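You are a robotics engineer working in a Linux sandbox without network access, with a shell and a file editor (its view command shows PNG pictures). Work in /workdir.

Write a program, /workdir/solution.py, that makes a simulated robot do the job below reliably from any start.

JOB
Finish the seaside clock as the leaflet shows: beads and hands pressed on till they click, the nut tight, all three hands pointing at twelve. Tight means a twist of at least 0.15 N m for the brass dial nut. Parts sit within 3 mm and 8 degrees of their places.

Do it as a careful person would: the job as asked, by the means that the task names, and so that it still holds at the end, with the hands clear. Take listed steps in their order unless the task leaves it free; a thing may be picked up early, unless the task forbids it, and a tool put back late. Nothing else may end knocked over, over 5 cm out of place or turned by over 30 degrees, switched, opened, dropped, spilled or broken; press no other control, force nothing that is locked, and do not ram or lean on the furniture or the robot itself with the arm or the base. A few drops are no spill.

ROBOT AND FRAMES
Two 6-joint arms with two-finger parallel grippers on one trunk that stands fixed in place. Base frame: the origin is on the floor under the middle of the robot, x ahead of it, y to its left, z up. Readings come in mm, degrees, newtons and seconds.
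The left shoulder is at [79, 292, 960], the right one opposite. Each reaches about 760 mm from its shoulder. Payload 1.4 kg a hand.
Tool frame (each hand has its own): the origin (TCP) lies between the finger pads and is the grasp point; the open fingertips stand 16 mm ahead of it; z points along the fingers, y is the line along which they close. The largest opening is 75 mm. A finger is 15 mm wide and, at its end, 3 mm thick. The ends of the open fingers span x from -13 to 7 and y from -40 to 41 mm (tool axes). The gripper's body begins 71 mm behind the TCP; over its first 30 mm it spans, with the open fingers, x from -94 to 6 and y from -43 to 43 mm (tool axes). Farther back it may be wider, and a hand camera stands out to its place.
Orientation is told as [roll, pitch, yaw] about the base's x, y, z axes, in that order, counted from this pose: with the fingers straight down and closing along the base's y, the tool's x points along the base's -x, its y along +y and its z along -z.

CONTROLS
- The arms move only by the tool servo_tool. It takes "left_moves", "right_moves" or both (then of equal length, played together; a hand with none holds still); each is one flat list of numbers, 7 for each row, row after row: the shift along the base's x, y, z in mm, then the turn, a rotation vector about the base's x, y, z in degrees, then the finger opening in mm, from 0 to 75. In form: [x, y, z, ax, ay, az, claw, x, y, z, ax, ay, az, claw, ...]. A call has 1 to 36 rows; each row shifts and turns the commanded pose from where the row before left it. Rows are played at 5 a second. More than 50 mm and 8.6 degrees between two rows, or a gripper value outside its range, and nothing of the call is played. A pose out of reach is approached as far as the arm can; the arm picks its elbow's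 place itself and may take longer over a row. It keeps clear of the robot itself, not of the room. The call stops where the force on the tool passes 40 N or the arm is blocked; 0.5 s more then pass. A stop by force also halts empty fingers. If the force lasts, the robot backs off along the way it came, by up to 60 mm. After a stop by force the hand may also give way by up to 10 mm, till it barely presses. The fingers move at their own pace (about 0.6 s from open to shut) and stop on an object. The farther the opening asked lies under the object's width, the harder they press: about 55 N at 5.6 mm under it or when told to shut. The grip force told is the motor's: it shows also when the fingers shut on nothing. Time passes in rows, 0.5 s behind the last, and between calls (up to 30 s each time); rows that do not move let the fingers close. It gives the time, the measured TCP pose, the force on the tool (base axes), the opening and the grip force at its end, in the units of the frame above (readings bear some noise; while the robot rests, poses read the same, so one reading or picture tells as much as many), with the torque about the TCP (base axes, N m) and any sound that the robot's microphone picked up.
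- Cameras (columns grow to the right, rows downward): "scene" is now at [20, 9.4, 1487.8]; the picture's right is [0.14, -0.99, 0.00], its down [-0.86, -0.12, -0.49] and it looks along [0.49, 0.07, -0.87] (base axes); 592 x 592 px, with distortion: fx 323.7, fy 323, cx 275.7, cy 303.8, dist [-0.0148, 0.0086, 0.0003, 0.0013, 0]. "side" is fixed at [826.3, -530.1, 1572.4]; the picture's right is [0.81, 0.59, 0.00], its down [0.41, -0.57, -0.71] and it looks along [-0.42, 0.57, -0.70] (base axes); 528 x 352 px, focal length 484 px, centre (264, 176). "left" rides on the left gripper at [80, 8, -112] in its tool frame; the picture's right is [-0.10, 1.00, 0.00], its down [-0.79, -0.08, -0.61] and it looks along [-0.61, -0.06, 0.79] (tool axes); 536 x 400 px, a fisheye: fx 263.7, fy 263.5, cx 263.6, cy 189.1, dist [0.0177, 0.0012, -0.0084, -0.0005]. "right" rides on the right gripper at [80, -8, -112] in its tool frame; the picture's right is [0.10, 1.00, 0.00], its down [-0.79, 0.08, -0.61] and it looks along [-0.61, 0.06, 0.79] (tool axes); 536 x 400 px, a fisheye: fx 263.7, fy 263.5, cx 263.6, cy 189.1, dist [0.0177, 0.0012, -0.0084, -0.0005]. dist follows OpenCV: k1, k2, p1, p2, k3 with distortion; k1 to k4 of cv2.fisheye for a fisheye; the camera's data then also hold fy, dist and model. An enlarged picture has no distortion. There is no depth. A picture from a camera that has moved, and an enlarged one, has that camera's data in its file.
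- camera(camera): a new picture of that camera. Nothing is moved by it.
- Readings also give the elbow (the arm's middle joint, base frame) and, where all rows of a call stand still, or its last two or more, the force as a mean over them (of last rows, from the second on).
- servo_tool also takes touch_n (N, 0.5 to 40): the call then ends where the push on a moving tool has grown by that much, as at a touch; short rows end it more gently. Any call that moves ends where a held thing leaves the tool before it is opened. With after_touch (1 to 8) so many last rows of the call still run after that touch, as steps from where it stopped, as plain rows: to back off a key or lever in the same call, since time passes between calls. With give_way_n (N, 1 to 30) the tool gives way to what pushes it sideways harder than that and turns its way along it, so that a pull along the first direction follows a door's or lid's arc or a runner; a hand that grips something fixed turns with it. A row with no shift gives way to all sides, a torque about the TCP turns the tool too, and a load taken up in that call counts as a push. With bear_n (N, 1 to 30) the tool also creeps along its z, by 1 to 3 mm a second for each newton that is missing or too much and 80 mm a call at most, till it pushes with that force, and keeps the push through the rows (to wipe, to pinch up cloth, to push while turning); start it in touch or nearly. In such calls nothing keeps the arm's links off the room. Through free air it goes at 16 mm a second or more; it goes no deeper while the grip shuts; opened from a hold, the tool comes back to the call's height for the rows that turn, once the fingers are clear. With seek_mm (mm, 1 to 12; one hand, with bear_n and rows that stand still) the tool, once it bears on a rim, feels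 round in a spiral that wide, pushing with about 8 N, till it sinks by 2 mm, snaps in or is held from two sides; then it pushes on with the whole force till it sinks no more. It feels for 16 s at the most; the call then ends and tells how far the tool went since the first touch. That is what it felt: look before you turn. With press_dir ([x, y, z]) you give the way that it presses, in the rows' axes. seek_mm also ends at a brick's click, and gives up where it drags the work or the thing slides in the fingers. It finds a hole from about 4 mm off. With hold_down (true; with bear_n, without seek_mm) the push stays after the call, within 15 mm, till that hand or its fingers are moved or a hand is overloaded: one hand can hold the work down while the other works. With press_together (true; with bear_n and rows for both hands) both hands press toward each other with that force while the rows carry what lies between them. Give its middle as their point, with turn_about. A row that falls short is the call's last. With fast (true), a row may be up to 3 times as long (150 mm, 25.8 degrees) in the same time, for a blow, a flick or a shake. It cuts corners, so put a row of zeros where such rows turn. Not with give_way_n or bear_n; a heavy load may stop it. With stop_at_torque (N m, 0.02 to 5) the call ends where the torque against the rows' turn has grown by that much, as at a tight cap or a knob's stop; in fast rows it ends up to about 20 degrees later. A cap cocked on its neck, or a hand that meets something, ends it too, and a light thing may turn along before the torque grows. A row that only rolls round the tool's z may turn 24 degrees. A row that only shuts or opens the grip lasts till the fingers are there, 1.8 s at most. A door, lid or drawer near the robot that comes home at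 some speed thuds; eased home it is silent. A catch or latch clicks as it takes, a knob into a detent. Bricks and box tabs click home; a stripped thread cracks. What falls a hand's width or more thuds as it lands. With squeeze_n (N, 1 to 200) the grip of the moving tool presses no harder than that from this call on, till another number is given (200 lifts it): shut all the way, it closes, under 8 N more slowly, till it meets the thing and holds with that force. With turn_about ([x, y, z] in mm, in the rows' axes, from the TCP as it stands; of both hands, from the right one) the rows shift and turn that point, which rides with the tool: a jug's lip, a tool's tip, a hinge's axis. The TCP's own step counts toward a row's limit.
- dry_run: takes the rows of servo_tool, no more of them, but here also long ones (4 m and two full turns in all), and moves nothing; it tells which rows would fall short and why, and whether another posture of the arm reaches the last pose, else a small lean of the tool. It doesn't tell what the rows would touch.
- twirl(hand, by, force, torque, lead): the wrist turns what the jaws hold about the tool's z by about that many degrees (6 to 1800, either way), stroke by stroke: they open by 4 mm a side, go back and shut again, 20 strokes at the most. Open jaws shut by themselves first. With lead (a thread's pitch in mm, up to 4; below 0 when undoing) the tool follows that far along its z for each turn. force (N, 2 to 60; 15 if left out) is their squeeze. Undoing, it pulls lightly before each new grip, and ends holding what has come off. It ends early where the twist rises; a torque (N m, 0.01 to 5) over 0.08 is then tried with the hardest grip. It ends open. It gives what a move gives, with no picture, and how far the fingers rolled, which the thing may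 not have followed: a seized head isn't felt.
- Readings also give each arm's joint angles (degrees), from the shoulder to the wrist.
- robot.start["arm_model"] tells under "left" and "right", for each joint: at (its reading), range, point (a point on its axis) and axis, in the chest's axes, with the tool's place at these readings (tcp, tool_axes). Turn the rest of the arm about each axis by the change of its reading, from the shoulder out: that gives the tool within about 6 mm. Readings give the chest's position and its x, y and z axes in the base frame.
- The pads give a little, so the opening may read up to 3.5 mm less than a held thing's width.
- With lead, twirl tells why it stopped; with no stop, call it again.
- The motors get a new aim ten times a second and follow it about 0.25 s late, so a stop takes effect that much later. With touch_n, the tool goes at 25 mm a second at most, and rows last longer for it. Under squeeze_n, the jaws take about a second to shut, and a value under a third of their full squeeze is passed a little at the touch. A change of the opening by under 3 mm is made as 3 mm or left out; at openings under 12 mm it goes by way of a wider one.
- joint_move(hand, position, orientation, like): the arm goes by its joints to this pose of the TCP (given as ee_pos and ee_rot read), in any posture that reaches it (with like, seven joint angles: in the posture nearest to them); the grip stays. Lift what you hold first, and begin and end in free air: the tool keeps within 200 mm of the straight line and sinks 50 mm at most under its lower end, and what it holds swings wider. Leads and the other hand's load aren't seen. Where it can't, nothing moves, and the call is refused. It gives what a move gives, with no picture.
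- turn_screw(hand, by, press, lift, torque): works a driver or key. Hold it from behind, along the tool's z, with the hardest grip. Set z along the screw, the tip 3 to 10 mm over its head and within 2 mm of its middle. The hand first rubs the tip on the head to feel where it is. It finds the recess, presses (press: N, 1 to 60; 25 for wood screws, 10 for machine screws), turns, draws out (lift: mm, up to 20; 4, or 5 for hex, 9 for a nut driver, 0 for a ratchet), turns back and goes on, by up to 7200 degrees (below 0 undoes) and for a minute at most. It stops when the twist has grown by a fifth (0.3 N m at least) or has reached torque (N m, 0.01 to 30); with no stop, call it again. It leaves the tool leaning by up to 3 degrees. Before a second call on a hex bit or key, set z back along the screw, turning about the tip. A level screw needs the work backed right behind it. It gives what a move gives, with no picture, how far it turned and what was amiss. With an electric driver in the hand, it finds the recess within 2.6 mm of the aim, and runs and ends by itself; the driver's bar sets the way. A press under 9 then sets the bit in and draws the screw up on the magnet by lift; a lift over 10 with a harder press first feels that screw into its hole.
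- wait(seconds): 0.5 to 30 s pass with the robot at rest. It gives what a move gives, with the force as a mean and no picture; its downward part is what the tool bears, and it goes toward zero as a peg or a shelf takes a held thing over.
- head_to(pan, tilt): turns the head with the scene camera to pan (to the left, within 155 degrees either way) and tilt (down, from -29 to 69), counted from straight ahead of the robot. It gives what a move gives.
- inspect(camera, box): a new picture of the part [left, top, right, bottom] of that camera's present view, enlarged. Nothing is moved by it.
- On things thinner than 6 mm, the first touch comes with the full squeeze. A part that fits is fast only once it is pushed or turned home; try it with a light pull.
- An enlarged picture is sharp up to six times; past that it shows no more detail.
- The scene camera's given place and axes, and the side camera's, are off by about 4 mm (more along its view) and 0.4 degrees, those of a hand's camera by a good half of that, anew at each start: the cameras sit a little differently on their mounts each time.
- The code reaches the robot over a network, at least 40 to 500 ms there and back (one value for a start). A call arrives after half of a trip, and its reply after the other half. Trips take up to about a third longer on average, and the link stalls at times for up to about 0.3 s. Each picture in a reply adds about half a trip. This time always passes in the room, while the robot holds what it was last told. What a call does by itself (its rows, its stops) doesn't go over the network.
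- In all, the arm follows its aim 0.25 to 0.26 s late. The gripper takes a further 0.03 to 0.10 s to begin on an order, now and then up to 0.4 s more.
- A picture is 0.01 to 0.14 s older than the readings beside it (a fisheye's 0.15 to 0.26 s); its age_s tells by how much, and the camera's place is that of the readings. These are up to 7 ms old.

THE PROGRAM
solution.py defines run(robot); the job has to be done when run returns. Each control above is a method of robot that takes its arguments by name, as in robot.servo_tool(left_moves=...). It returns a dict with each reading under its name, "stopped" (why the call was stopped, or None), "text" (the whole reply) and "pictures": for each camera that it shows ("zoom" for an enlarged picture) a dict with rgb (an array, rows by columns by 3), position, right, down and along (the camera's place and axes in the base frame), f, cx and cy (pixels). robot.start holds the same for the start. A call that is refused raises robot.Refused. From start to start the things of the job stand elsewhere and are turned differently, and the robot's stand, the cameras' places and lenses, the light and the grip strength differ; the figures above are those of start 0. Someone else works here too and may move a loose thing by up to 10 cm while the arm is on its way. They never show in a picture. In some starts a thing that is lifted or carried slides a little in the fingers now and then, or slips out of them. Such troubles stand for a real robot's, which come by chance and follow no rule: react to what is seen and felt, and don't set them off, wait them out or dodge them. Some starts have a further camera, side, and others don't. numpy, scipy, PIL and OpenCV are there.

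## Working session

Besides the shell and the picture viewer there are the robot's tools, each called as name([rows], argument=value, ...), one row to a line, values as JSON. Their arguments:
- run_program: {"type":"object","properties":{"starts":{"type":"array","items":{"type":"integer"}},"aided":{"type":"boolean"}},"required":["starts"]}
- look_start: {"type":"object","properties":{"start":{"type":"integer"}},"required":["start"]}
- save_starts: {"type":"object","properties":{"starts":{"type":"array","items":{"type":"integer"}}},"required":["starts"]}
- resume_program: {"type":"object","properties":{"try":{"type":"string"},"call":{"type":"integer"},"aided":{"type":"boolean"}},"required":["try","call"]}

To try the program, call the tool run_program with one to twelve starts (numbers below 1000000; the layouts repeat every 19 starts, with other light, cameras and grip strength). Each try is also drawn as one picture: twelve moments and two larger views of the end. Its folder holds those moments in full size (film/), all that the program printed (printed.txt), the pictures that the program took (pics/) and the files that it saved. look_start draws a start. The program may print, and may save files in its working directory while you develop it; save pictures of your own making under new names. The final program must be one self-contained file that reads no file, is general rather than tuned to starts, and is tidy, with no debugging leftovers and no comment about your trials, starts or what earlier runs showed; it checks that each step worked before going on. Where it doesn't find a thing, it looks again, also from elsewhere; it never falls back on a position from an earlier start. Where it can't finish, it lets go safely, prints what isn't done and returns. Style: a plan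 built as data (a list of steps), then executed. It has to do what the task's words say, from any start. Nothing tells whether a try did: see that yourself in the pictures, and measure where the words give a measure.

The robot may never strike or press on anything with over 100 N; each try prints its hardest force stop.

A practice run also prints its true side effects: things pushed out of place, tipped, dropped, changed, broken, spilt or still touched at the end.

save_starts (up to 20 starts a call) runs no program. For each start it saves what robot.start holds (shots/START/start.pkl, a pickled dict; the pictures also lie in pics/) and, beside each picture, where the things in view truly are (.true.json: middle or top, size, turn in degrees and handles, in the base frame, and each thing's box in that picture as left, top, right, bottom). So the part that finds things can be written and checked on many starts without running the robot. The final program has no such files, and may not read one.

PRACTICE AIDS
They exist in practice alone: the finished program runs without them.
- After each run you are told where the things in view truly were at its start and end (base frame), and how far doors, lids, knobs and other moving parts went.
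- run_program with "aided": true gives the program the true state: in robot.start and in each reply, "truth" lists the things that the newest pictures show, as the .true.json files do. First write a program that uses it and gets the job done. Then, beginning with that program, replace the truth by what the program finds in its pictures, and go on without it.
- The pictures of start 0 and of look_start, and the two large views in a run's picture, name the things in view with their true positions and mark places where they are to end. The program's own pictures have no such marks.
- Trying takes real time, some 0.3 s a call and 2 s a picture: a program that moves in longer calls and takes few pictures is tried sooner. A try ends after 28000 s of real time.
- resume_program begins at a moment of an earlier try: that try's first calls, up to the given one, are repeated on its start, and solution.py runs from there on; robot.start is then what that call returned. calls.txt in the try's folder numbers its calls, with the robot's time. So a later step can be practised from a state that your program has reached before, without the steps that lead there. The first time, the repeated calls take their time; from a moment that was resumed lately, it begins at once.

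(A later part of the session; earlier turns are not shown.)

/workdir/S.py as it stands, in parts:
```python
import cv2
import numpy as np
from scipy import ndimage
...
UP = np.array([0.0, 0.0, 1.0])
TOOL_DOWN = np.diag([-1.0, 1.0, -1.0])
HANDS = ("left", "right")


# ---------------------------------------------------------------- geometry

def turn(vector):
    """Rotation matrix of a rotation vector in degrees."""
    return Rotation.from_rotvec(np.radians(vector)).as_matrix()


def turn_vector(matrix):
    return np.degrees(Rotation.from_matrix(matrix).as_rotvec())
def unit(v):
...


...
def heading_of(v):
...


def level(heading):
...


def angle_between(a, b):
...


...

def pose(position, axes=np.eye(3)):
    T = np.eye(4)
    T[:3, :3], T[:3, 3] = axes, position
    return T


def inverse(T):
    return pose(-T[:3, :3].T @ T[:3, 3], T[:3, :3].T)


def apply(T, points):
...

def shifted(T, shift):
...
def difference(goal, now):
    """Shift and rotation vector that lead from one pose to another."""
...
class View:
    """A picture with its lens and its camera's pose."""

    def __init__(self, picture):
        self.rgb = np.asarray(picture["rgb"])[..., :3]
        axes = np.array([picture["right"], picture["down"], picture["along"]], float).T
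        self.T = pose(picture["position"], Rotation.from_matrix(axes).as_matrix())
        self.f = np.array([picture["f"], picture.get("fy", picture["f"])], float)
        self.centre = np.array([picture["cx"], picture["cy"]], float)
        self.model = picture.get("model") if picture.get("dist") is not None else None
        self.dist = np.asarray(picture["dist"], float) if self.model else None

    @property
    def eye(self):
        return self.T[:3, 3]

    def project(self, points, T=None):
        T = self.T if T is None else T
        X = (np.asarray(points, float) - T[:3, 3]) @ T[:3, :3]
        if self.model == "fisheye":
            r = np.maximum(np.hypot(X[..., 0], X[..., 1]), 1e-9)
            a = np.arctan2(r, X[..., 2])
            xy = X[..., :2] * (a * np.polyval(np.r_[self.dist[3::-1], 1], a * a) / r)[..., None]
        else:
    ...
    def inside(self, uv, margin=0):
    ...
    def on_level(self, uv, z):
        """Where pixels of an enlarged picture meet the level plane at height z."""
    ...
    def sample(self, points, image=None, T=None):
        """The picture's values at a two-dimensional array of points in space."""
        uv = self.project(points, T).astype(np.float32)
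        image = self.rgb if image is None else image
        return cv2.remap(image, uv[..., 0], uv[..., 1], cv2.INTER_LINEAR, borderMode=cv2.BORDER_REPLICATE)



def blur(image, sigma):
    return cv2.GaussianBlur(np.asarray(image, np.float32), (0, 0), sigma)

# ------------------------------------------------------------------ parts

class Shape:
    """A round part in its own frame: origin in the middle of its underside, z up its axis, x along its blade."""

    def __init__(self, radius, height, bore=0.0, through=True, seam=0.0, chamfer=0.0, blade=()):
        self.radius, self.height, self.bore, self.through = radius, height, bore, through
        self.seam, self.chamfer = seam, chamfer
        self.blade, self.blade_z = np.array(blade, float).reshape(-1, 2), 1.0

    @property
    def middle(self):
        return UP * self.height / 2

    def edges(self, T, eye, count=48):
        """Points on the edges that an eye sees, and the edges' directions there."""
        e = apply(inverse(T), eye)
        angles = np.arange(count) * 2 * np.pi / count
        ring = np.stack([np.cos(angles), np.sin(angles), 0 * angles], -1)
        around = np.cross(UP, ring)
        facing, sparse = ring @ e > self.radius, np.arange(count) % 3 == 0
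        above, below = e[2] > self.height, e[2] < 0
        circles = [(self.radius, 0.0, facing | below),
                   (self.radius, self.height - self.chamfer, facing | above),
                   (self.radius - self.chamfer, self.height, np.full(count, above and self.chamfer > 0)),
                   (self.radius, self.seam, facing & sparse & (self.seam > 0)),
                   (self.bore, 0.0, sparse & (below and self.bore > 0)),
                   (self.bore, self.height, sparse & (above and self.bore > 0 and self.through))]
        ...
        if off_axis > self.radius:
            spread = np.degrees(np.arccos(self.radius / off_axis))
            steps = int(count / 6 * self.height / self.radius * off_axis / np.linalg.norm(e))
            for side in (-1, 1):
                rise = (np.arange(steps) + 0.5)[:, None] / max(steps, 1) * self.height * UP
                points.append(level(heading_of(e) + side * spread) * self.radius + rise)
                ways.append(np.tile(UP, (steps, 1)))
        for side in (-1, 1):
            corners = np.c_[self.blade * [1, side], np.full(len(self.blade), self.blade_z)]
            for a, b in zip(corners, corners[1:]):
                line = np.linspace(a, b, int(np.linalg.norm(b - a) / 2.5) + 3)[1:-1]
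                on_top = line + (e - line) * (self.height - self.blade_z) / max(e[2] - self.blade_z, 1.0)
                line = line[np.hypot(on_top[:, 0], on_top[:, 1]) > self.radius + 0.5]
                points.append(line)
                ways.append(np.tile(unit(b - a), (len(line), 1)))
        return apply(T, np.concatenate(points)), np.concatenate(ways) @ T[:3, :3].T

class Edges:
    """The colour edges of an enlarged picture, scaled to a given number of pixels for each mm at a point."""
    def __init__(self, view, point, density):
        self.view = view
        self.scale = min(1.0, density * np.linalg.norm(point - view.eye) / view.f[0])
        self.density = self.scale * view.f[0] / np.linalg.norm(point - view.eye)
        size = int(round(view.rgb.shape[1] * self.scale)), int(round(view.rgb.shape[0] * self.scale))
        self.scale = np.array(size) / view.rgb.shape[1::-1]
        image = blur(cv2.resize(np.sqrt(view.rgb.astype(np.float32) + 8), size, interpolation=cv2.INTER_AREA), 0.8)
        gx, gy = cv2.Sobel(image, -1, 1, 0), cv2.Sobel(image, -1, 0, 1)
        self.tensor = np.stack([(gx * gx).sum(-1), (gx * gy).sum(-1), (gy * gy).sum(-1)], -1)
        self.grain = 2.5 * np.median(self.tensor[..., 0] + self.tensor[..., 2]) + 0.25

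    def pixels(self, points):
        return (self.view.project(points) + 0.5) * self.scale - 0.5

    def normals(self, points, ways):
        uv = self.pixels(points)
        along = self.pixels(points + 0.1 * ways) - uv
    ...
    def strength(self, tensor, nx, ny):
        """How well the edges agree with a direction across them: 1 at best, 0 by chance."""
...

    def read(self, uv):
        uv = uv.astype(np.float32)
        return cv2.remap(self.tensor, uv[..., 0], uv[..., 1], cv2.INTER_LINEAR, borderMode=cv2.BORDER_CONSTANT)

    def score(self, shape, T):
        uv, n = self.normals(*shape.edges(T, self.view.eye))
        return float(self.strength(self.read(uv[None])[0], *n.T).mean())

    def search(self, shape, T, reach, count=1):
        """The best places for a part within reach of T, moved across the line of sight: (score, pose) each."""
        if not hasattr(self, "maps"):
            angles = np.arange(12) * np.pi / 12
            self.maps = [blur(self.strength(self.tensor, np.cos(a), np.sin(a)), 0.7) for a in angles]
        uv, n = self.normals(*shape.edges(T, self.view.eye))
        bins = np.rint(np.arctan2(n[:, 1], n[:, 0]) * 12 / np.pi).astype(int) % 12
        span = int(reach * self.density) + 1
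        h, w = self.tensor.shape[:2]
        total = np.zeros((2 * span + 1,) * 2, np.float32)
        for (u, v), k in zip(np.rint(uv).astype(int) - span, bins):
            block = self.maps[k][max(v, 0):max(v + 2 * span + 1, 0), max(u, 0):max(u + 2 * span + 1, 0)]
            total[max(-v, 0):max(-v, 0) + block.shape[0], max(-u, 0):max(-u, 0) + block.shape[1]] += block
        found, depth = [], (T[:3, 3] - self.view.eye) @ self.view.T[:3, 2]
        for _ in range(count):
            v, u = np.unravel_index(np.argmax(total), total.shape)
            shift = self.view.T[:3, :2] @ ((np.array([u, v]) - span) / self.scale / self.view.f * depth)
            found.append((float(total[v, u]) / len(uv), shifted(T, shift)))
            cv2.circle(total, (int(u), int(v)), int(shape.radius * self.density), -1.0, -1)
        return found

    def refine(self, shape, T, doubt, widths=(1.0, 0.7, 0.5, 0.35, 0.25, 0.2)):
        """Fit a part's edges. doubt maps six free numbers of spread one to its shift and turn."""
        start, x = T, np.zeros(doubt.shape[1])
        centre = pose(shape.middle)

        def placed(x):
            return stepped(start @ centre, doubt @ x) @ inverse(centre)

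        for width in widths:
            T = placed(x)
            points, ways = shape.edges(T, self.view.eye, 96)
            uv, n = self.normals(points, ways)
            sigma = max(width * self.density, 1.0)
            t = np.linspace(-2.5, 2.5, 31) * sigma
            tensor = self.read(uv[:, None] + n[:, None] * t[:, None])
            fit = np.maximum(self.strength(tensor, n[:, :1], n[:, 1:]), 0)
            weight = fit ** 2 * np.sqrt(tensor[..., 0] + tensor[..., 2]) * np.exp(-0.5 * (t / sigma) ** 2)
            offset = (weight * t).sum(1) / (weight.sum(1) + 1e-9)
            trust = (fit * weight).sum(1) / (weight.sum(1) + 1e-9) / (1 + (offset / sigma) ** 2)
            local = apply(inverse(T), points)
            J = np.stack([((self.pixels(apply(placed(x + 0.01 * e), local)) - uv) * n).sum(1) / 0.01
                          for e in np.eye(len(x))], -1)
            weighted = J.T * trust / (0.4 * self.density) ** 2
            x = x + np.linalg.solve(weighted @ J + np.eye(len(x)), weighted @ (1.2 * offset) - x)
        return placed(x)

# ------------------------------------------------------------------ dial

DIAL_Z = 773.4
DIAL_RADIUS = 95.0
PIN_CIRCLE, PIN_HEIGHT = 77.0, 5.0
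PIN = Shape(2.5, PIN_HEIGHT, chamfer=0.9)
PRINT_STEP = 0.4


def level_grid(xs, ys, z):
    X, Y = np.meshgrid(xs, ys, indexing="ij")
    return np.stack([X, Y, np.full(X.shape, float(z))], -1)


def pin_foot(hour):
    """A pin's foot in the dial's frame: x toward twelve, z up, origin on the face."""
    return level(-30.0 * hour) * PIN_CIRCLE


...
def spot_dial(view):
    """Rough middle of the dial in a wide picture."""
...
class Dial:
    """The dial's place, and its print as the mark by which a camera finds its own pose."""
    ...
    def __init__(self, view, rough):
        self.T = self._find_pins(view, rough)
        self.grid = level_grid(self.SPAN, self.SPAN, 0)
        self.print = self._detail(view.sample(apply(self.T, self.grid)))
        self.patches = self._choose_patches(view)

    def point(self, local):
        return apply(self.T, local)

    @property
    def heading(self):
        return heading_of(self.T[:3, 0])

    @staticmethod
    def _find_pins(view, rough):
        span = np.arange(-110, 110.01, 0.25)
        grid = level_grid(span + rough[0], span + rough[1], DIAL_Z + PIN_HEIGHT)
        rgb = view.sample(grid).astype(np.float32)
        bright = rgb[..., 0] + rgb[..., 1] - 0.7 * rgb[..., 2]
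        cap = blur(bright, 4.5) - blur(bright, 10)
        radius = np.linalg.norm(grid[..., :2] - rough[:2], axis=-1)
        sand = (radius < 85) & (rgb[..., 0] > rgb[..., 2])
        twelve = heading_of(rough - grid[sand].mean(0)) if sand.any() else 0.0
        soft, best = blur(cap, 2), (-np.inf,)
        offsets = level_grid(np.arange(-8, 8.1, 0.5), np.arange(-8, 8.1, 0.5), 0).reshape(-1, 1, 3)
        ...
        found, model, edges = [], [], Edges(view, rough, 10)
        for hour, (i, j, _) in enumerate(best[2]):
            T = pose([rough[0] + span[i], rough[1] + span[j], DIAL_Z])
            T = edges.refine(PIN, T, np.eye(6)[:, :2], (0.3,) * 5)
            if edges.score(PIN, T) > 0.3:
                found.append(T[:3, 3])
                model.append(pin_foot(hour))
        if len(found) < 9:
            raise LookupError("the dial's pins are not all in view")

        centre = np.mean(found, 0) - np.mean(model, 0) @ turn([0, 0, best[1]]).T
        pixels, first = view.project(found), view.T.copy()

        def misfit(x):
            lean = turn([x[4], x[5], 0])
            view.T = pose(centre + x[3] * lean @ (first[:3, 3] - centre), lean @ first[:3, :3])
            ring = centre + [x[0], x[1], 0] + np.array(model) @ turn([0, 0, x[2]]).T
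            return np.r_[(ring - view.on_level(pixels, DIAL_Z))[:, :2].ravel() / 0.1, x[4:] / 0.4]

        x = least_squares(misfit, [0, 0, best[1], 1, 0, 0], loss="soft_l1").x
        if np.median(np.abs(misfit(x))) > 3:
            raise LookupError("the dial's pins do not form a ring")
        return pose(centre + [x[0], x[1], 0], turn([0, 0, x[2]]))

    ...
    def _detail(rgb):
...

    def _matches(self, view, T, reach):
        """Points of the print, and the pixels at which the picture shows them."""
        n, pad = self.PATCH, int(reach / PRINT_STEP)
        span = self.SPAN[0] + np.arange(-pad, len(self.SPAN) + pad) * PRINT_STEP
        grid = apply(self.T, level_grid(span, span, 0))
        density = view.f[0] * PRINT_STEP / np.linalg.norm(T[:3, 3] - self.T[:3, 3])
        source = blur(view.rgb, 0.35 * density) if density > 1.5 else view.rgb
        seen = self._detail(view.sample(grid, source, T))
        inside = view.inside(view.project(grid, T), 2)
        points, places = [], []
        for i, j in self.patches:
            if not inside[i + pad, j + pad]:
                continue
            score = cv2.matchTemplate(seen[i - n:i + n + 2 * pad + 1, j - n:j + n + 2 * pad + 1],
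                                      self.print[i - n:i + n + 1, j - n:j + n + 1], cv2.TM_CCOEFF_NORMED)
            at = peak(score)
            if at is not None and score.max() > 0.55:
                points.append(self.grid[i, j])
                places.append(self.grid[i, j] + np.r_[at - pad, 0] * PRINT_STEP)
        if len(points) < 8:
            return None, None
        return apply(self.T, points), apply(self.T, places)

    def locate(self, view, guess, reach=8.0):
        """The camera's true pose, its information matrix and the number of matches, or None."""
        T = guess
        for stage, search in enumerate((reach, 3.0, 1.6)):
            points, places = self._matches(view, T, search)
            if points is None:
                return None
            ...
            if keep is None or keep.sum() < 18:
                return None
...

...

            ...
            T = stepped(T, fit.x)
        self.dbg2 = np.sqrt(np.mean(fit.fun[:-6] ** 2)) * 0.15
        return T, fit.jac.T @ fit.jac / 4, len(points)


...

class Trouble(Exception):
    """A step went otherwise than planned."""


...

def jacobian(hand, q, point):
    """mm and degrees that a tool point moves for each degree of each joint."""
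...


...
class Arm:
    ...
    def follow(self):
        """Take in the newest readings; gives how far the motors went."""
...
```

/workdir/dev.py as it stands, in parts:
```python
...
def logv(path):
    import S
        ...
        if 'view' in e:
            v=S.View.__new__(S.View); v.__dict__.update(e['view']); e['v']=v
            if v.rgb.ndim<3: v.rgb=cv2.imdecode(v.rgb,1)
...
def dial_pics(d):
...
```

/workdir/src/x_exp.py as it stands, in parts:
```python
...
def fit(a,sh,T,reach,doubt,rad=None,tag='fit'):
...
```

View /workdir/pics/a.png

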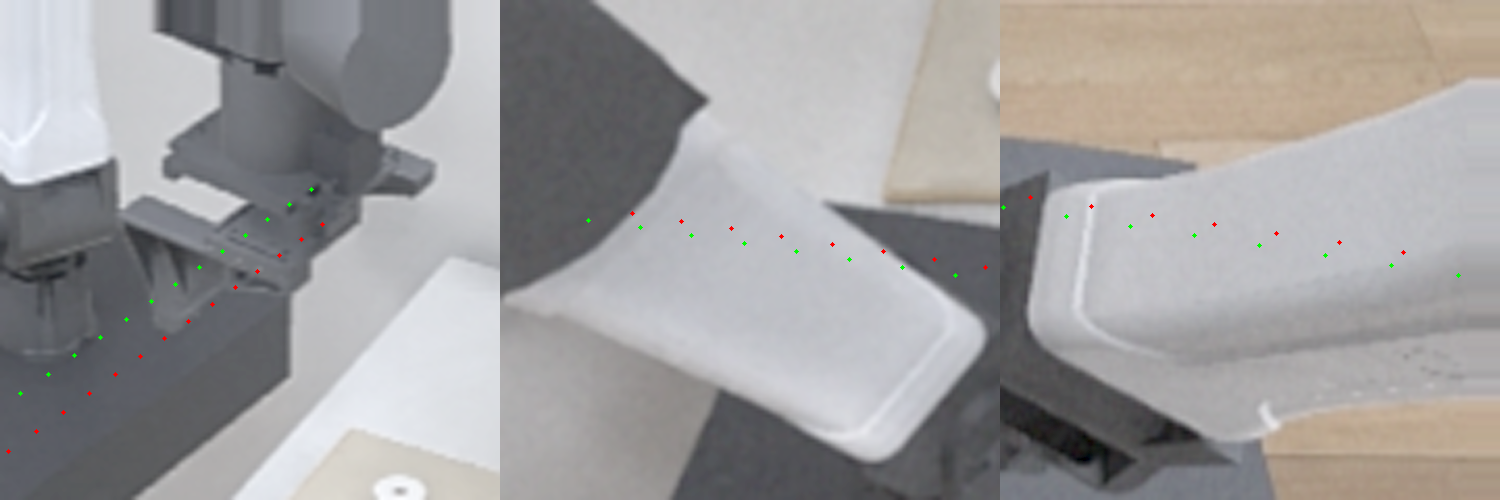

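```bash
cd /workdir && git add -A src dev.py >/dev/null 2>&1; git -c user.name=a -c user.email=a@b commit -qm "building blocks" ; python - <<'EOF'
s=open('src/a_geom.py').read()
s=s.replace('''import cv2
''','''"""Finishes the seaside clock: beads, collar, nut and hands, in the order of the leaflet."""
from collections import namedtuple

import cv2
''')
s=s.replace('''def pose(position, axes=np.eye(3)):''','''def swing(a, b):
    """The shortest turn that brings one direction onto another."""
    return turn(unit(np.cross(a, b) + [1e-6, 0, 0]) * angle_between(a, b))


def circle(count):
    return np.array([level(360.0 * k / count) for k in range(count)])


def level_distance(a, b):
    return np.linalg.norm((np.asarray(a) - b)[..., :2], axis=-1)


def level_grid(xs, ys, z):
    X, Y = np.meshgrid(xs, ys, indexing="ij")
    return np.stack([X, Y, np.full(X.shape, float(z))], -1)


def pose(position, axes=np.eye(3)):''')
s=s.replace('''def inverse(T):''','''def pinned(point, local, axes):
    """The pose with these axes whose local point lies at the given one."""
    return pose(point - axes @ local, axes)


def inverse(T):''')
open('src/a_geom.py','w').write(s)

s=open('src/b_view.py').read()
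s=s.replace('''if self.model else None

    @property''','''if self.model else None
        self.blinds = []

    @property''')
s=s.replace('''"""A picture with its lens and its camera's pose."""''','''"""A picture with its lens, its camera's pose and the outlines of what is known to block the view."""''')
s=s.replace("BORDER_REPLICATE)\n\n\n\n","BORDER_REPLICATE)\n\n\n")
open('src/b_view.py','w').write(s)

s=open('src/c_edges.py').read()
s=s.replace("# ------------------------------------------------------------------ parts","# ------------------------------------------------------------------- edges")
s=s.replace('''    def __init__(self, radius, height, bore=0.0, through=True, seam=0.0, chamfer=0.0, blade=()):
        self.radius, self.height, self.bore, self.through = radius, height, bore, through
        self.seam, self.chamfer = seam, chamfer
        self.blade, self.blade_z = np.array(blade, float).reshape(-1, 2), 1.0

    @property
    def middle(self):
        return UP * self.height / 2
''','''    BLADE_Z = 1.0

    def __init__(self, radius, height, bore=0.0, through=True, seam=0.0, chamfer=0.0, dome=0.0, blade=()):
        self.radius, self.height, self.bore, self.through = radius, height, bore, through
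        self.seam, self.chamfer, self.middle = seam, chamfer, UP * height / 2
        self.blade = np.array([(*corner, self.BLADE_Z) for corner in blade]).reshape(-1, 3)
        self.round, self.reversible = not blade, through and not blade
        self.hub = self if self.round else Shape(radius, height, bore, through)
        rim = circle(12) * radius
        self.hull = np.vstack([rim, rim + UP * height, 0.6 * rim + UP * (height + dome), self.blade])

    def drop(self, axes):
        """How far the lowest point lies under the middle."""
        return -((self.hull - self.middle) @ axes[2]).min()

    def marks(self, T, eye):
        """Points that an eye sees: on the wall, on the face's rim and nearer its middle."""
        e, ring = unit(apply(inverse(T), eye)), circle(20)
        wall = ring[ring @ e > 0.2] * self.radius
        face, z = ring[:len(ring) * (abs(e[2]) > 0.2)], UP * self.height * (e[2] > 0)
        groups = (np.vstack([wall + 0.6 * self.middle, wall + 1.4 * self.middle]),
                  face * 0.87 * self.radius + z, face * max(0.47 * self.radius, self.bore + 1.1) + z)
        return [apply(T, points) for points in groups]
''')
s=s.replace('''        angles = np.arange(count) * 2 * np.pi / count
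        ring = np.stack([np.cos(angles), np.sin(angles), 0 * angles], -1)
''','''        ring = circle(count)
''')
s=s.replace("corners = np.c_[self.blade * [1, side], np.full(len(self.blade), self.blade_z)]","corners = self.blade * [1, side, 1]").replace("self.blade_z","self.BLADE_Z")
s=s.replace('''self.tensor[..., 2]) + 0.25
''','''self.tensor[..., 2]) + 0.25
        self.open = np.ones(self.tensor.shape[:2], np.float32)
        for outline in view.blinds:
            cv2.fillConvexPoly(self.open, cv2.convexHull(np.rint(outline * self.scale).astype(np.int32)), 0.0)
        self.tensor *= self.open[..., None]
        self.maps = None
''')
s=s.replace('if not hasattr(self, "maps"):','if self.maps is None:')
s=s.replace('''    def read(self, uv):
        uv = uv.astype(np.float32)
        return cv2.remap(self.tensor, uv''','''    @staticmethod
    def read(image, uv):
        uv = uv.astype(np.float32)
        return cv2.remap(image, uv''')
s=s.replace('''        return float(self.strength(self.read(uv[None])[0], *n.T).mean())''','''        seen = max(self.read(self.open, uv[None]).sum(), 0.5 * len(uv))
        return float(self.strength(self.read(self.tensor, uv[None])[0], *n.T).sum() / seen)''')
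s=s.replace("tensor = self.read(uv[:, None]","tensor = self.read(self.tensor, uv[:, None]")
s=s.replace('''    def search(self, shape, T, reach, count=1):
        """The best places for a part within reach of T, moved across the line of sight: (score, pose) each."""''','''    def search(self, shape, T, reach):
        """The best place for a part within reach of T, moved across the line of sight: its score and pose."""''')
a=s.index("        found, depth = [],"); b=s.index("    def refine")
s=s[:a]+'''        v, u = np.unravel_index(np.argmax(total), total.shape)
        depth = (T[:3, 3] - self.view.eye) @ self.view.T[:3, 2]
        shift = self.view.T[:3, :2] @ ((np.array([u, v]) - span) / self.scale / self.view.f * depth)
        return float(total[v, u]) / len(uv), shifted(T, shift)

'''+s[b:]
open('src/c_edges.py','w').write(s)

s=open('src/a_geom.py').read()
s=s.replace('''    return np.array([level(360.0 * k / count) for k in range(count)])''','''    angles = np.arange(count) * 2 * np.pi / count
    return np.stack([np.cos(angles), np.sin(angles), 0 * angles], -1)''')
open('src/a_geom.py','w').write(s)

s=open('src/d_dial.py').read()
a=s.index("def level_grid"); b=s.index("def pin_foot"); s=s[:a]+s[b:]
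s=s.replace("# ------------------------------------------------------------------ dial","\n# -------------------------------------------------------------------- dial")
s=s.replace('''PIN = Shape(2.5, PIN_HEIGHT, chamfer=0.9)
''','''PIN = Shape(2.5, PIN_HEIGHT, chamfer=0.9)
RIM = Shape(DIAL_RADIUS, 0.1)
''')
a=s.index("        span = np.arange(-110, 110.01, 0.25)"); b=s.index("        pixels, first = view.project(found)")
s=s[:a]+'''        """The dial's pose from its ring of pins; the ring also corrects the pose of the view."""
        coarse, fine = Edges(view, rough, 0.8), Edges(view, rough, 10)
        centre = coarse.refine(RIM, pose(rough), 10 * np.eye(6)[:, :3], (5, 4, 3, 2, 1.5, 1))[:3, 3]
        view.T = shifted(view.T, UP * (DIAL_Z - centre[2]))
        centre[2] = DIAL_Z
        grid = level_grid(centre[0] + Dial.SPAN, centre[1] + Dial.SPAN, DIAL_Z)
        rgb, radius = view.sample(grid), level_distance(grid, centre)
        sand = (radius > 60) & (radius < 88) & (rgb[..., 0] > rgb[..., 2])
        if not sand.any():
            raise Trouble("the dial's beach is not in view")

        def ring_at(heading):
            return [fine.search(PIN, pose(centre + turn([0, 0, heading]) @ pin_foot(h)), 1.6) for h in range(12)]

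        headings = heading_of(centre - grid[sand].mean(0)) + np.arange(-14, 14.1, 1.0)
        twelve = max(headings, key=lambda heading: sum(score for score, _ in ring_at(heading)))
        found, model = [], []
        for hour, (_, T) in enumerate(ring_at(twelve)):
            T = fine.refine(PIN, fine.search(PIN, T, 1.5)[1], np.eye(6)[:, :2], (0.3,) * 5)
            if fine.score(PIN, T) > 0.3:
                found.append(T[:3, 3])
                model.append(pin_foot(hour))
        if len(found) < 9:
            raise Trouble("the dial's pins are not all in view")
'''+s[b:]
s=s.replace("[0, 0, best[1], 1, 0, 0]","[0, 0, twelve, 1, 0, 0]").replace("LookupError","Trouble")
s=s.replace('''    def _matches(self, view, T, reach):''','''    def follow(self, view, rough):
        """Find the dial again by its print, wherever it has got to; tells whether that worked."""
        before, coarse = self.T, self.grid[::4, ::4]
        known = self.colours[40:-40:4, 40:-40:4]
        source, tried = blur(view.rgb, 1.5), []
        for heading in np.arange(-180, 180, 3.0):
            T = pose(rough, turn([0, 0, heading]))
            score = cv2.matchTemplate(view.sample(apply(T, coarse), source), known, cv2.TM_CCOEFF_NORMED)
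            offset = (np.array(np.unravel_index(np.argmax(score), score.shape)) - 10) * 4 * PRINT_STEP
            tried.append((score.max(), T @ pose([*offset, 0])))
        self.T = max(tried, key=lambda entry: entry[0])[1]
        for reach in (6.0, 2.0):
            points, places = self._matches(view, view.T, reach)
            M = None if points is None else cv2.estimateAffinePartial2D(
                np.float32(points[:, :2]), np.float32(places[:, :2]), ransacReprojThreshold=0.8)[0]
            if M is None:
                self.T = before
                return False
            self.T = pose([*M @ [*self.T[:2, 3], 1], DIAL_Z], turn([0, 0, self.heading + heading_of(M[:, 0])]))
        return True

    def _matches(self, view, T, reach):''')
s=s.replace('''        self.print = self._detail(view.sample(apply(self.T, self.grid)))
''','''        face = view.sample(apply(self.T, self.grid))
        self.print, self.colours = self._detail(face), blur(face, 2.0)
''')
s=s.replace('''    def point(self, local):
        return apply(self.T, local)
''','''    @property
    def centre(self):
        return self.T[:3, 3]
''')
s=s.replace('''        self.dbg2 = np.sqrt(np.mean(fit.fun[:-6] ** 2)) * 0.15
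        return T, fit.jac.T @ fit.jac / 4, len(points)''','''        return T''')
s=s.replace("The camera's true pose, its information matrix and the number of matches, or None.","The true pose of the camera that took a picture of the dial, or None.")
open('src/d_dial.py','w').write(s)

s=open('src/e_arm.py').read()
a=s.index("class Trouble"); b=s.index("def jacobian"); exc=s[a:b]; s=s[:a]+s[b:]
open('src/e_arm.py','w').write(s)
s=open('src/a_geom.py').read()
s=s.replace('''HANDS = ("left", "right")

''','''HANDS = ("left", "right")


class Trouble(Exception):
    """A step went otherwise than planned."""


class Stopped(Trouble):
    """The robot ended a move early."""

''')
open('src/a_geom.py','w').write(s)
EOF
cat > src/d_parts.py <<'EOF'


# ------------------------------------------------------------------- parts

Kind = namedtuple("Kind", "name shape colour flower")
Part = namedtuple("Part", "kind T score")

BEAD = Shape(8.85, 8.8, 3.0, through=False, seam=5.4, dome=2.2)
RED = Kind("red bead", BEAD, (195, 48, 48), (225, 220, 210))
YELLOW = Kind("yellow bead", BEAD, (215, 180, 45), (215, 110, 42))
PINK = Kind("pink bead", BEAD, (215, 125, 165), (110, 60, 150))
WHITE = Kind("white bead", BEAD, (220, 218, 214), (75, 110, 200))
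COLLAR = Kind("collar", Shape(16.9, 6.0, 4.7), (220, 218, 214), None)
NUT = Kind("nut", Shape(12.0, 8.0, 4.3), (175, 138, 60), None)
HOUR = Kind("hour hand", Shape(7.3, 5.8, 3.5, blade=[(7, 3.1), (32, 4.45), (46.3, 0.5)]), (50, 51, 56), None)
MINUTE = Kind("minute hand", Shape(6.8, 5.8, 2.5, blade=[(7, 2.35), (45, 3.35), (66, 0.5)]), (50, 51, 56), None)
SECOND = Kind("second hand", Shape(6.38, 5.7, 1.7, through=False, blade=[(6, 0.9), (46, 1.3), (67.5, 0.5)]),
              (185, 42, 42), None)
KINDS = (RED, YELLOW, PINK, WHITE, COLLAR, NUT, HOUR, MINUTE, SECOND)

LEANING = [turn(level(heading) * lean) for lean, headings in (
    (25, range(0, 360, 45)), (52, range(0, 360, 24)), (90, range(0, 180, 18))) for heading in headings]
SURE, LIKELY = 0.55, 0.33


def middle_of(part):
    return apply(part.T, part.kind.shape.middle)


def lean_of(part):
    return angle_between(part.T[:3, 2], UP)


def likeness(rgb, colour, light):
    """How well pixels agree with a colour, in light or shade: from 0 to 1."""
    logs, own = np.log(rgb + 4.0), np.log(np.array(colour) + 4.0)
    hues, hue = logs - logs.mean(-1, keepdims=True), own - own.mean()
    depth = np.clip(hues @ hue / (hue @ hue), 0.65, 1.3)
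    alike = np.exp(-0.5 * np.sum((hues - depth[..., None] * hue) ** 2, -1) / 0.17 ** 2)
    shade = (rgb.max(-1) / light) / (max(colour) / 200.0)
    return np.where(rgb.min(-1) > 245, 0.6, alike * (shade > 0.3) * (shade < 2.6))


def colour_score(view, kind, T):
    light, scores = np.percentile(view.rgb[::8, ::8].max(-1), 70), []
    face_up = kind.flower and (view.eye - T[:3, 3]) @ T[:3, 2] > 0
    colours = kind.colour, kind.colour, kind.flower if face_up else kind.colour
    for points, colour in zip(kind.shape.marks(T, view.eye), colours):
        if len(points):
            scores.append(likeness(view.sample(points[None])[0], colour, light).mean())
    return float(np.mean(scores))


def at_height(T, local, eye, z):
    """T, moved along the line of sight till its local point has this height."""
    point = apply(T, local)
    return shifted(T, (point - eye) * (z - point[2]) / (point[2] - eye[2]))


class Finder:
    """Tells which parts an enlarged picture shows, and how they lie on the ground under them."""

    def __init__(self, view, point, ground):
        self.view, self.point, self.ground = view, point, ground
        self.edges = Edges(view, point, 3)

    def _rest(self, shape, T):
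        for _ in range(2):
            hull = apply(T, shape.hull)
            foot = hull[hull[:, 2] < hull[:, 2].min() + 2.5].mean(0)
            T = at_height(T, shape.middle, self.view.eye, self.ground(foot) + shape.drop(T[:3, :3]))
        return T

    def _readings(self, shape, T, kinds):
        """Every way to take a round outline: as each kind, either way up."""
        for flip in (0, 180):
            axes = T[:3, :3] @ turn([flip, 0, 0])
            if shape.reversible and axes[2, 2] < 0:
                continue
            S = self._rest(shape.hub, pinned(apply(T, shape.middle), shape.middle, axes))
            if max(colour_score(self.view, kind, S) for kind in kinds) < 0.25:
                continue
            if not shape.round:
                S = max((S @ pose([0, 0, 0], turn([0, 0, spin])) for spin in np.arange(0, 360, 2.5)),
                        key=lambda spun: self.edges.score(shape, spun))
            S = self.edges.refine(shape, S, np.diag([3, 3, 3, 8, 8, 8]), (1.0, 0.7, 0.5, 0.35))
            if shape.reversible and S[2, 2] < 0:
                S = S @ pose(2 * shape.middle, turn([180, 0, 0]))
            outline = self.edges.score(shape, S)
            for kind in kinds:
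                yield Part(kind, S, outline * min(1.0, 0.1 + colour_score(self.view, kind, S)))

    def recognise(self, point, kinds, reach, leaning=False):
        """The likeliest part within reach of a point, or None."""
        parts = []
        for shape in dict.fromkeys(kind.shape for kind in kinds):
            found = [self.edges.search(shape.hub, self._rest(shape.hub, pinned(point, shape.middle, axes)), reach)
                     for axes in [np.eye(3)] + LEANING * leaning]
            for score, T in found[:1] + sorted(found[1:], key=lambda entry: -entry[0])[:3]:
                if score > 0.2:
                    parts += self._readings(shape, T, [kind for kind in kinds if kind.shape is shape])
        return max((part for part in parts if part.score > LIKELY), key=lambda part: part.score, default=None)

    def _blobs(self, radius):
        """Spots that differ from what is round them, each with the kinds whose colour it has."""
        span = np.arange(-radius - 25, radius + 25.1)
        grid = level_grid(self.point[0] + span, self.point[1] + span, self.point[2])
        rgb = self.view.sample(grid)
        light = np.percentile(rgb.max(-1), 70)
        odd = np.abs(blur(rgb, 0.8) - cv2.medianBlur(rgb, 61)).max(-1) / light
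        mass = blur(np.minimum(odd, 0.2), 4)
        peaks = (mass == ndimage.maximum_filter(mass, 15)) & (mass > 0.05)
        for i, j in np.argwhere(peaks & self.view.inside(self.view.project(grid), 8)):
            near = np.s_[max(i - 12, 0):i + 13, max(j - 12, 0):j + 13]
            pixels = rgb[near][odd[near] > 0.04]
            yield grid[i, j], [kind for kind in KINDS if likeness(pixels, kind.colour, light).sum() > 25]

    def everything(self, radius, leaning=()):
        """All parts in the picture; those of the given kinds also where they do not lie flat."""
        parts = []
        for point, kinds in self._blobs(radius):
            if any(part.score > SURE and level_distance(middle_of(part), point) < part.kind.shape.radius + 5
                   for part in parts):
                continue
            flat, odd = self.recognise(point, kinds, 13), [kind for kind in kinds if kind in leaning]
            tipped = self.recognise(point, odd, 9, True) if flat is None or flat.score < SURE else None
            parts += [part for part in (flat, tipped) if part]
        return parts


def distinct(parts):
    """Of parts that lie in one place, the first."""
    kept = []
    for part in parts:
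        if all(level_distance(middle_of(part), middle_of(other)) > 0.7 * (part.kind.shape.radius + other.kind.shape.radius)
               for other in kept):
            kept.append(part)
    return kept
EOF
cat src/[a-e]_*.py > S.py
cat > t1.py <<'EOF'
from dev import *
from S import *
import time,sys
np.set_printoptions(suppress=True,linewidth=200,precision=2)
for s in (19,22,24,29,31,37):
    w,z=dial_pics(f'runs/014_start{s}'); D=spot_dial(View(w)); v=View(z); T0=v.T.copy(); t=time.time(); d=Dial(v,D); print(s,d.centre,d.heading,difference(v.T,T0),time.time()-t)
    d.T=shifted(d.T,[5,5,0]); print(d.follow(v,D),d.centre,d.heading,time.time()-t)
    if s==29: continue
    L=logv(f'runs/014_start{s}/log.pkl'); DT=[e for e in L if e['tag']=='dial'][0]['T']; truth=[e for e in L if e['tag']=='truth'][0]['truth']
    def ground(p):
        x,y,_=apply(inverse(DT),p)
        if np.hypot(x,y)<95: return DIAL_Z
        if y>150 and -30<x<60 or np.hypot(x+106,y-272)<10: return 759
        return 751 if -178<x<128 and abs(y)<343 else 740
    for lean in ((),KINDS[:6]):
        t=time.time(); parts=[]
        for e in L:
            if e['tag']=='tile':
                v=e['v']; parts+=Finder(v,v.on_level([296,296],757),ground).everything(125,lean)
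        parts=distinct(sorted(parts,key=lambda p:-p.score)); out=[]
        for p in parts:
            tt=min(truth,key=lambda t:level_distance(middle_of(p),np.array(t['centre'])))
            ok=level_distance(middle_of(p),np.array(tt['centre']))<(15 if p.kind.shape.round else 70) and (p.kind.name.split()[0] in tt['name'] or p.kind is SECOND) and abs(lean_of(p)-tt['tilt'])<15
            out.append(('%s%.2f'%(p.kind.name[0],p.score)) if ok else '[BAD %s %.2f %d %s]'%(p.kind.name,p.score,lean_of(p),apply(inverse(DT),middle_of(p)).round()))
        print('  ',len(parts),'%.1fs'%(time.time()-t),' '.join(out))
    out=[]
    for e in L:
        if 'P' in e:
            p=Finder(e['v'],e['P'],ground).recognise(e['P']+UP*4,KINDS,15,True)
            out.append(e['tag'][:4]+':'+('%s %.2f %d z%.1f'%(p.kind.name[:4],p.score,lean_of(p),middle_of(p)[2]-p.kind.shape.drop(p.T[:3,:3])) if p else 'None'))
    print('  ',' | '.join(out))
EOF
python t1.py
```

```text
19 [418.74 152.09 773.4 ] 8.185382813697268 [ 3.04  1.33  5.38  0.04 -0.2   0.  ] 1.363274335861206
True [418.74 152.09 773.4 ] 8.186511860737328 2.0050618648529053bash: git: command not found
Traceback (most recent call last):
  File "/workdir/t1.py", line 19, in <module>
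    v=e['v']; parts+=Finder(v,v.on_level([296,296],757),ground).everything(125,lean)
                     ~~~~~~^^^^^^^^^^^^^^^^^^^^^^^^^^^^^^^^^^^^
  File "/workdir/S.py", line 618, in __init__
    self.edges = Edges(view, point, 3)
                 ~~~~~^^^^^^^^^^^^^^^^
  File "/workdir/S.py", line 297, in __init__
    for outline in view.blinds:
                   ^^^^^^^^^^^
AttributeError: 'View' object has no attribute 'blinds'
```

```bash
cd /workdir && python - <<'EOF'
s=open('src/d_dial.py').read()
s=s.replace('''        centre = coarse.refine(RIM, pose(rough), 10 * np.eye(6)[:, :3], (5, 4, 3, 2, 1.5, 1))[:3, 3]
        view.T = shifted(view.T, UP * (DIAL_Z - centre[2]))
        centre[2] = DIAL_Z
''','''        rim = coarse.refine(RIM, pose(rough), 10 * np.eye(6)[:, :3], (5, 4, 3, 2, 1.5, 1))[:3, 3]
        centre = view.on_level(view.project(rim), DIAL_Z)
        view.T = shifted(view.T, centre - rim)
''')
open('src/d_dial.py','w').write(s)
s=open('dev.py').read()
s=s.replace("v=S.View.__new__(S.View);","v=S.View.__new__(S.View); v.blinds=[];")
open('dev.py','w').write(s)
EOF
cat src/[a-e]_*.py > S.py; python t1.py
```

```text
19 [409.51 148.96 773.4 ] 8.185382887416205 [-6.19 -1.8   5.38  0.04 -0.2   0.  ] 1.145547866821289
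True [409.51 148.96 773.4 ] 8.186549330621649 1.7587265968322754
   17 4.6s c0.97 [BAD second hand 0.85 4 [ -9. 165. -12.]] w0.83 y0.83 w0.81 p0.81 r0.80 w0.79 p0.78 y0.78 p0.77 p0.77 m0.76 h0.75 n0.75 w0.71 y0.68
   49 16.2s c0.97 [BAD second hand 0.85 4 [ -9. 165. -12.]] w0.83 y0.83 w0.81 p0.81 r0.80 w0.79 p0.78 y0.78 p0.77 p0.77 m0.76 h0.75 n0.75 w0.71 [BAD collar 0.68 53 [108. 290.  -7.]] y0.68 [BAD collar 0.63 88 [-54.  80.  -6.]] [BAD collar 0.62 53 [108. 230.  -7.]] [BAD collar 0.62 54 [ 109. -134.   -7.]] [BAD collar 0.61 54 [ 109. -283.   -7.]] [BAD collar 0.61 54 [109. -99.  -7.]] [BAD collar 0.60 54 [109. 104.  -7.]] [BAD white bead 0.60 82 [ -1. 100. -13.]] [BAD collar 0.60 54 [109. 128.  -7.]] [BAD white bead 0.59 86 [ 15. -99. -14.]] [BAD collar 0.59 88 [-24. -93.  -6.]] [BAD collar 0.58 54 [109. 166.  -7.]] [BAD white bead 0.57 125 [ 111. -323.  -13.]] [BAD white bead 0.56 125 [111. 320. -13.]] [BAD white bead 0.56 125 [111. 198. -13.]] [BAD white bead 0.56 128 [106.  18. -10.]] [BAD white bead 0.55 125 [ 111. -163.  -13.]] [BAD collar 0.55 51 [ 108. -227.   -7.]] [BAD collar 0.55 51 [ 108. -202.   -7.]] [BAD collar 0.53 88 [-30.  91.  -6.]] [BAD collar 0.41 53 [ 66. 326.  -7.]] [BAD collar 0.40 54 [-95. 325.  -7.]] [BAD white bead 0.39 87 [-180. -251.  -14.]] [BAD collar 0.38 53 [-146.  326.   -7.]] [BAD collar 0.37 53 [-51. 326.  -7.]] [BAD collar 0.37 53 [  7. 321.   1.]] [BAD white bead 0.37 90 [-181.   41.  -13.]] [BAD white bead 0.37 89 [-180.  106.  -14.]] [BAD white bead 0.37 79 [-48. -77.   9.]] [BAD collar 0.36 89 [-185.  283.  -17.]] [BAD white bead 0.35 89 [-181. -282.  -13.]] [BAD white bead 0.35 88 [-180.  179.  -14.]]
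   hour:hour 0.74 175 z759.4 | minu:minu 0.79 1 z759.0 | seco:seco 0.88 3 z755.3 | coll:coll 0.92 1 z757.8 | bras:nut 0.63 3 z750.5 | minu:minu 0.80 90 z744.5 | red :red  0.82 0 z749.7 | pink:pink 0.86 1 z751.8 | whit:whit 0.86 1 z749.5 | yell:yell 0.69 1 z739.9 | whit:whit 0.90 179 z739.8
22 [418.13  55.52 773.4 ] -10.21381331020483 [ 1.24  4.55 -1.54 -0.36  0.01 -0.  ] 1.0919957160949707
True [418.13  55.52 773.4 ] -10.212779131428544 1.6877210140228271
   15 4.4s c0.97 s0.86 w0.82 m0.82 w0.81 h0.81 w0.80 p0.79 w0.79 p0.78 p0.77 r0.73 y0.73 [BAD pink bead 0.58 3 [-202.  -61.  -34.]] [BAD nut 0.48 19 [-179.  187.  -27.]]
   46 15.3s c0.97 s0.86 w0.82 m0.82 w0.81 h0.81 w0.80 [BAD white bead 0.80 86 [ 207. -193.  -24.]] p0.79 w0.79 p0.78 p0.77 r0.73 y0.73 [BAD white bead 0.71 129 [199. -62. -22.]] [BAD white bead 0.71 128 [ 165. -163.  -23.]] [BAD white bead 0.66 126 [211. -25. -23.]] [BAD collar 0.64 54 [110. 279.  -8.]] [BAD collar 0.62 89 [-52.  80.  -7.]] [BAD collar 0.61 54 [110. 170.  -8.]] n0.61 [BAD collar 0.58 88 [  7. -98.  -6.]] [BAD pink bead 0.58 3 [-202.  -61.  -34.]] [BAD white bead 0.56 84 [ 32. -95. -14.]] [BAD collar 0.55 53 [ 109. -285.   -8.]] [BAD white bead 0.55 54 [122. 323. -13.]] [BAD collar 0.55 53 [ 109. -167.   -8.]] [BAD collar 0.54 53 [109. 240.  -8.]] [BAD white bead 0.54 84 [-18.  99. -13.]] [BAD yellow bead 0.54 16 [-188. -193.  -28.]] [BAD white bead 0.54 125 [111. 109. -13.]] [BAD white bead 0.53 122 [-36. 328. -13.]] [BAD white bead 0.53 122 [ 72. 328. -14.]] [BAD white bead 0.53 122 [ 10. 323.  -5.]] [BAD collar 0.53 53 [ 109. -244.   -8.]] [BAD white bead 0.53 122 [-91. 328. -13.]] [BAD white bead 0.51 122 [-145.  328.  -13.]] [BAD white bead 0.50 56 [-231.  263.  -25.]] [BAD collar 0.48 86 [-29. -93.  -5.]] [BAD white bead 0.48 80 [-212.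  261.  -25.]] [BAD white bead 0.45 81 [-212.  184.  -24.]] [BAD white bead 0.44 81 [-212.  152.  -25.]] [BAD white bead 0.43 128 [ 111. -324.  -12.]] [BAD white bead 0.38 123 [-171.  328.  -13.]] [BAD collar 0.34 89 [-185. -218.  -18.]] [BAD collar 0.34 89 [-182.  -80.  -15.]]
   hour:hour 0.77 175 z758.5 | minu:minu 0.80 1 z758.7 | seco:seco 0.88 2 z755.9 | coll:coll 0.91 0 z757.5 | bras:nut 0.62 23 z735.5 | minu:minu 0.82 88 z706.5 | red :red  0.71 0 z751.2 | whit:whit 0.85 1 z752.5 | pink:pink 0.86 1 z751.8 | yell:yell 0.83 0 z750.7
24 [563.07 -52.42 773.4 ] -0.037407012165081986 [11.98 -3.23 -8.62  0.21  0.28 -0.  ] 1.0333738327026367
True [563.07 -52.42 773.4 ] -0.03672147161849319 1.5944042205810547
   17 4.2s c0.90 y0.81 y0.81 y0.81 r0.79 [BAD second hand 0.75 4 [-10. 165. -11.]] w0.74 p0.72 n0.72 w0.68 w0.67 w0.65 p0.64 p0.64 p0.62 m0.60 h0.55
   54 20.9s c0.90 y0.81 y0.81 y0.81 r0.79 [BAD white bead 0.76 96 [ 216. -181.  -25.]] [BAD second hand 0.75 4 [-10. 165. -11.]] [BAD white bead 0.74 95 [205. 238. -25.]] w0.74 [BAD white bead 0.73 86 [215. 136. -25.]] p0.72 n0.72 [BAD white bead 0.70 132 [ 187. -135.  -20.]] [BAD white bead 0.69 132 [186. -10. -21.]] w0.68 [BAD white bead 0.67 132 [185.  45. -21.]] [BAD collar 0.67 48 [124. 199. -18.]] [BAD collar 0.67 52 [183. -88. -17.]] [BAD collar 0.67 48 [124. 147. -19.]] w0.67 [BAD white bead 0.67 132 [187. -60. -21.]] [BAD white bead 0.66 132 [ 187. -120.  -21.]] [BAD white bead 0.66 132 [ 188. -156.  -21.]] [BAD white bead 0.66 131 [184.  95. -21.]] [BAD white bead 0.66 131 [185.  65. -21.]] [BAD white bead 0.66 132 [186. -32. -21.]] [BAD white bead 0.66 132 [182. 218. -21.]] [BAD white bead 0.66 132 [183. 200. -21.]] w0.65 [BAD white bead 0.65 132 [185.  31. -21.]] [BAD white bead 0.65 132 [183. 130. -21.]] [BAD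 collar 0.65 48 [114. 224.  -7.]] [BAD collar 0.64 48 [ 114. -175.   -7.]] [BAD white bead 0.64 132 [184. 108. -21.]] p0.64 p0.64 [BAD white bead 0.63 132 [182. 172. -20.]] [BAD white bead 0.62 132 [183. 153. -21.]] [BAD collar 0.62 49 [113. 282.  -7.]] [BAD white bead 0.62 132 [185.  12. -21.]] p0.62 [BAD collar 0.61 49 [ 114. -279.   -7.]] [BAD collar 0.61 49 [ 114. -243.   -7.]] m0.60 [BAD collar 0.57 48 [114. 319.  -7.]] h0.55 [BAD white bead 0.55 48 [ 121. -326.  -12.]] [BAD collar 0.47 50 [102.  15.  -6.]] [BAD white bead 0.45 96 [-35.  89. -14.]] [BAD collar 0.45 86 [-13. -96.  -6.]] [BAD collar 0.41 58 [-73.  59.  -7.]] [BAD white bead 0.40 51 [ 96. -53. -12.]] [BAD collar 0.39 89 [-7. 96. -5.]] [BAD nut 0.35 53 [-178. -270.  -23.]]
   hour:hour 0.64 176 z757.6 | minu:minu 0.69 1 z758.0 | seco:seco 0.84 2 z756.9 | coll:coll 0.92 0 z756.6 | bras:nut 0.69 1 z750.4 | minu:minu 0.48 88 z747.9 | red :red  0.67 2 z751.3 | pink:pink 0.71 2 z744.0 | whit:whit 0.63 4 z750.7 | yell:yell 0.67 4 z740.5 | whit:whit 0.69 178 z741.5
29 [408.23   5.58 773.4 ] -1.0288978055619913 [-16.74   2.47  12.94  -0.22  -0.58  -0.  ] 1.0525851249694824
True [408.23   5.58 773.4 ] -1.0279329170377927 1.6387038230895996
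31 [409.29 183.63 773.4 ] 9.170072893313074 [-7.94  1.92  9.3  -0.34 -0.2   0.  ] 1.0491037368774414
True [409.28 183.63 773.4 ] 9.170677434194998 1.6206138134002686
   17 4.0s c0.92 y0.84 y0.82 n0.81 s0.79 w0.78 y0.78 r0.77 w0.73 w0.72 w0.71 p0.71 p0.68 p0.64 p0.61 m0.60 h0.58
   50 17.5s [BAD collar 0.93 50 [ 171. -282.  -17.]] [BAD collar 0.92 50 [ 187. -117.  -18.]] [BAD collar 0.92 50 [192. -60. -17.]] c0.92 [BAD collar 0.92 50 [ 182. -167.  -18.]] [BAD collar 0.92 50 [ 179. -199.  -17.]] [BAD collar 0.91 50 [196. -28. -18.]] [BAD collar 0.90 50 [ 174. -252.  -18.]] [BAD collar 0.90 50 [200.  16. -18.]] y0.84 y0.82 n0.81 s0.79 w0.78 y0.78 r0.77 w0.73 w0.72 w0.71 p0.71 p0.68 [BAD collar 0.66 53 [ 124. -240.  -19.]] p0.64 p0.61 [BAD collar 0.60 53 [ 123. -289.  -19.]] m0.60 h0.58 [BAD collar 0.54 50 [201.  69. -18.]] [BAD white bead 0.48 51 [121. 285. -13.]] [BAD collar 0.47 88 [  7. -97.  -6.]] [BAD white bead 0.47 51 [121. 130. -13.]] [BAD white bead 0.47 51 [121. 212. -13.]] [BAD collar 0.47 52 [194.  45. -20.]] [BAD white bead 0.46 51 [121. 174. -13.]] [BAD collar 0.44 87 [-20. -94.  -5.]] [BAD white bead 0.44 51 [121. 194. -13.]] [BAD white bead 0.44 87 [-57.  70.   8.]] [BAD white bead 0.43 51 [121. 242. -13.]] [BAD white bead 0.42 52 [120. 106. -13.]] [BAD white bead 0.41 83 [ 31. -96. -14.]] [BAD white bead 0.41 128 [106.  20. -10.]] [BAD white bead 0.40 127 [ 111. -131.  -13.]] [BAD white bead 0.40 126 [ 111. -153.  -13.]] [BAD white bead 0.39 126 [ 111. -177.  -13.]] [BAD collar 0.37 53 [ 108. -100.   -7.]] [BAD white bead 0.35 126 [110. 320. -12.]] [BAD collar 0.35 53 [ 108. -323.   -7.]] [BAD collar 0.35 89 [-184.  253.  -15.]] [BAD white bead 0.34 86 [-181.   44.  -13.]] [BAD white bead 0.33 84 [-209.  296.  -23.]]
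   hour:hour 0.64 175 z758.3 | minu:minu 0.79 94 z706.7 | seco:seco 0.85 3 z755.7 | coll:coll 0.92 0 z757.6 | bras:nut 0.65 2 z750.4 | minu:minu 0.78 84 z758.0 | red :red  0.79 176 z739.9 | pink:pink 0.84 1 z751.9 | whit:whit 0.87 0 z747.2 | yell:yell 0.78 1 z739.5
37 [542.97  86.73 773.4 ] 3.4708652172335976 [-1.09  1.91 -2.03 -0.15 -0.14  0.  ] 1.008326768875122
True [542.97  86.73 773.4 ] 3.471402549403581 1.578834056854248
   17 3.9s c0.97 n0.84 r0.83 y0.83 s0.82 y0.81 w0.77 y0.76 p0.76 w0.76 w0.75 p0.74 m0.71 p0.71 h0.71 p0.69 w0.67
   46 16.5s c0.97 n0.84 r0.83 y0.83 s0.82 y0.81 w0.77 y0.76 p0.76 w0.76 w0.75 p0.74 m0.71 p0.71 h0.71 p0.69 w0.67 [BAD collar 0.66 49 [113. 172.  -7.]] [BAD collar 0.65 49 [ 113. -162.   -7.]] [BAD collar 0.64 49 [113. 106.  -7.]] [BAD collar 0.63 49 [113. 210.  -7.]] [BAD white bead 0.63 49 [108.  22. -13.]] [BAD collar 0.62 53 [87. 55. -8.]] [BAD collar 0.62 49 [113. 268.  -7.]] [BAD collar 0.61 49 [113. 237.  -7.]] [BAD collar 0.60 50 [ 113. -203.   -7.]] [BAD collar 0.60 50 [ 113. -286.   -7.]] [BAD collar 0.60 50 [ 113. -229.   -7.]] [BAD white bead 0.59 91 [ -5. -97. -14.]] [BAD white bead 0.58 117 [-224. -430.  -24.]] [BAD collar 0.57 53 [ 90. -50.  -8.]] [BAD white bead 0.56 48 [121. 322. -13.]] [BAD white bead 0.55 117 [-224. -271.  -24.]] [BAD white bead 0.55 118 [-224. -393.  -23.]] [BAD collar 0.53 89 [-19.  94.  -5.]] [BAD white bead 0.53 117 [-224. -247.  -24.]] [BAD collar 0.53 49 [ 114. -321.   -7.]] [BAD collar 0.48 89 [-23. -95.  -7.]] [BAD collar 0.44 89 [-43.  88.  -9.]] [BAD white bead 0.42 57 [-238.  300.  -26.]] [BAD white bead 0.39 88 [ -1. 100. -13.]] [BAD collar 0.37 56 [-184. -315.   -8.]] [BAD collar 0.37 52 [-179.  284.  -19.]] [BAD collar 0.36 55 [-185.  311.   -7.]] [BAD collar 0.36 51 [-180.  227.  -19.]]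 [BAD collar 0.35 55 [-185.  198.   -7.]]
   hour:hour 0.58 1 z759.0 | minu:minu 0.59 1 z758.9 | seco:seco 0.74 4 z754.4 | coll:coll 0.92 0 z757.7 | bras:nut 0.71 1 z750.4 | minu:minu 0.80 93 z757.8 | red :red  0.82 0 z749.4 | pink:pink 0.86 1 z752.1 | whit:whit 0.84 3 z749.7 | yell:yell 0.74 0 z739.7
```

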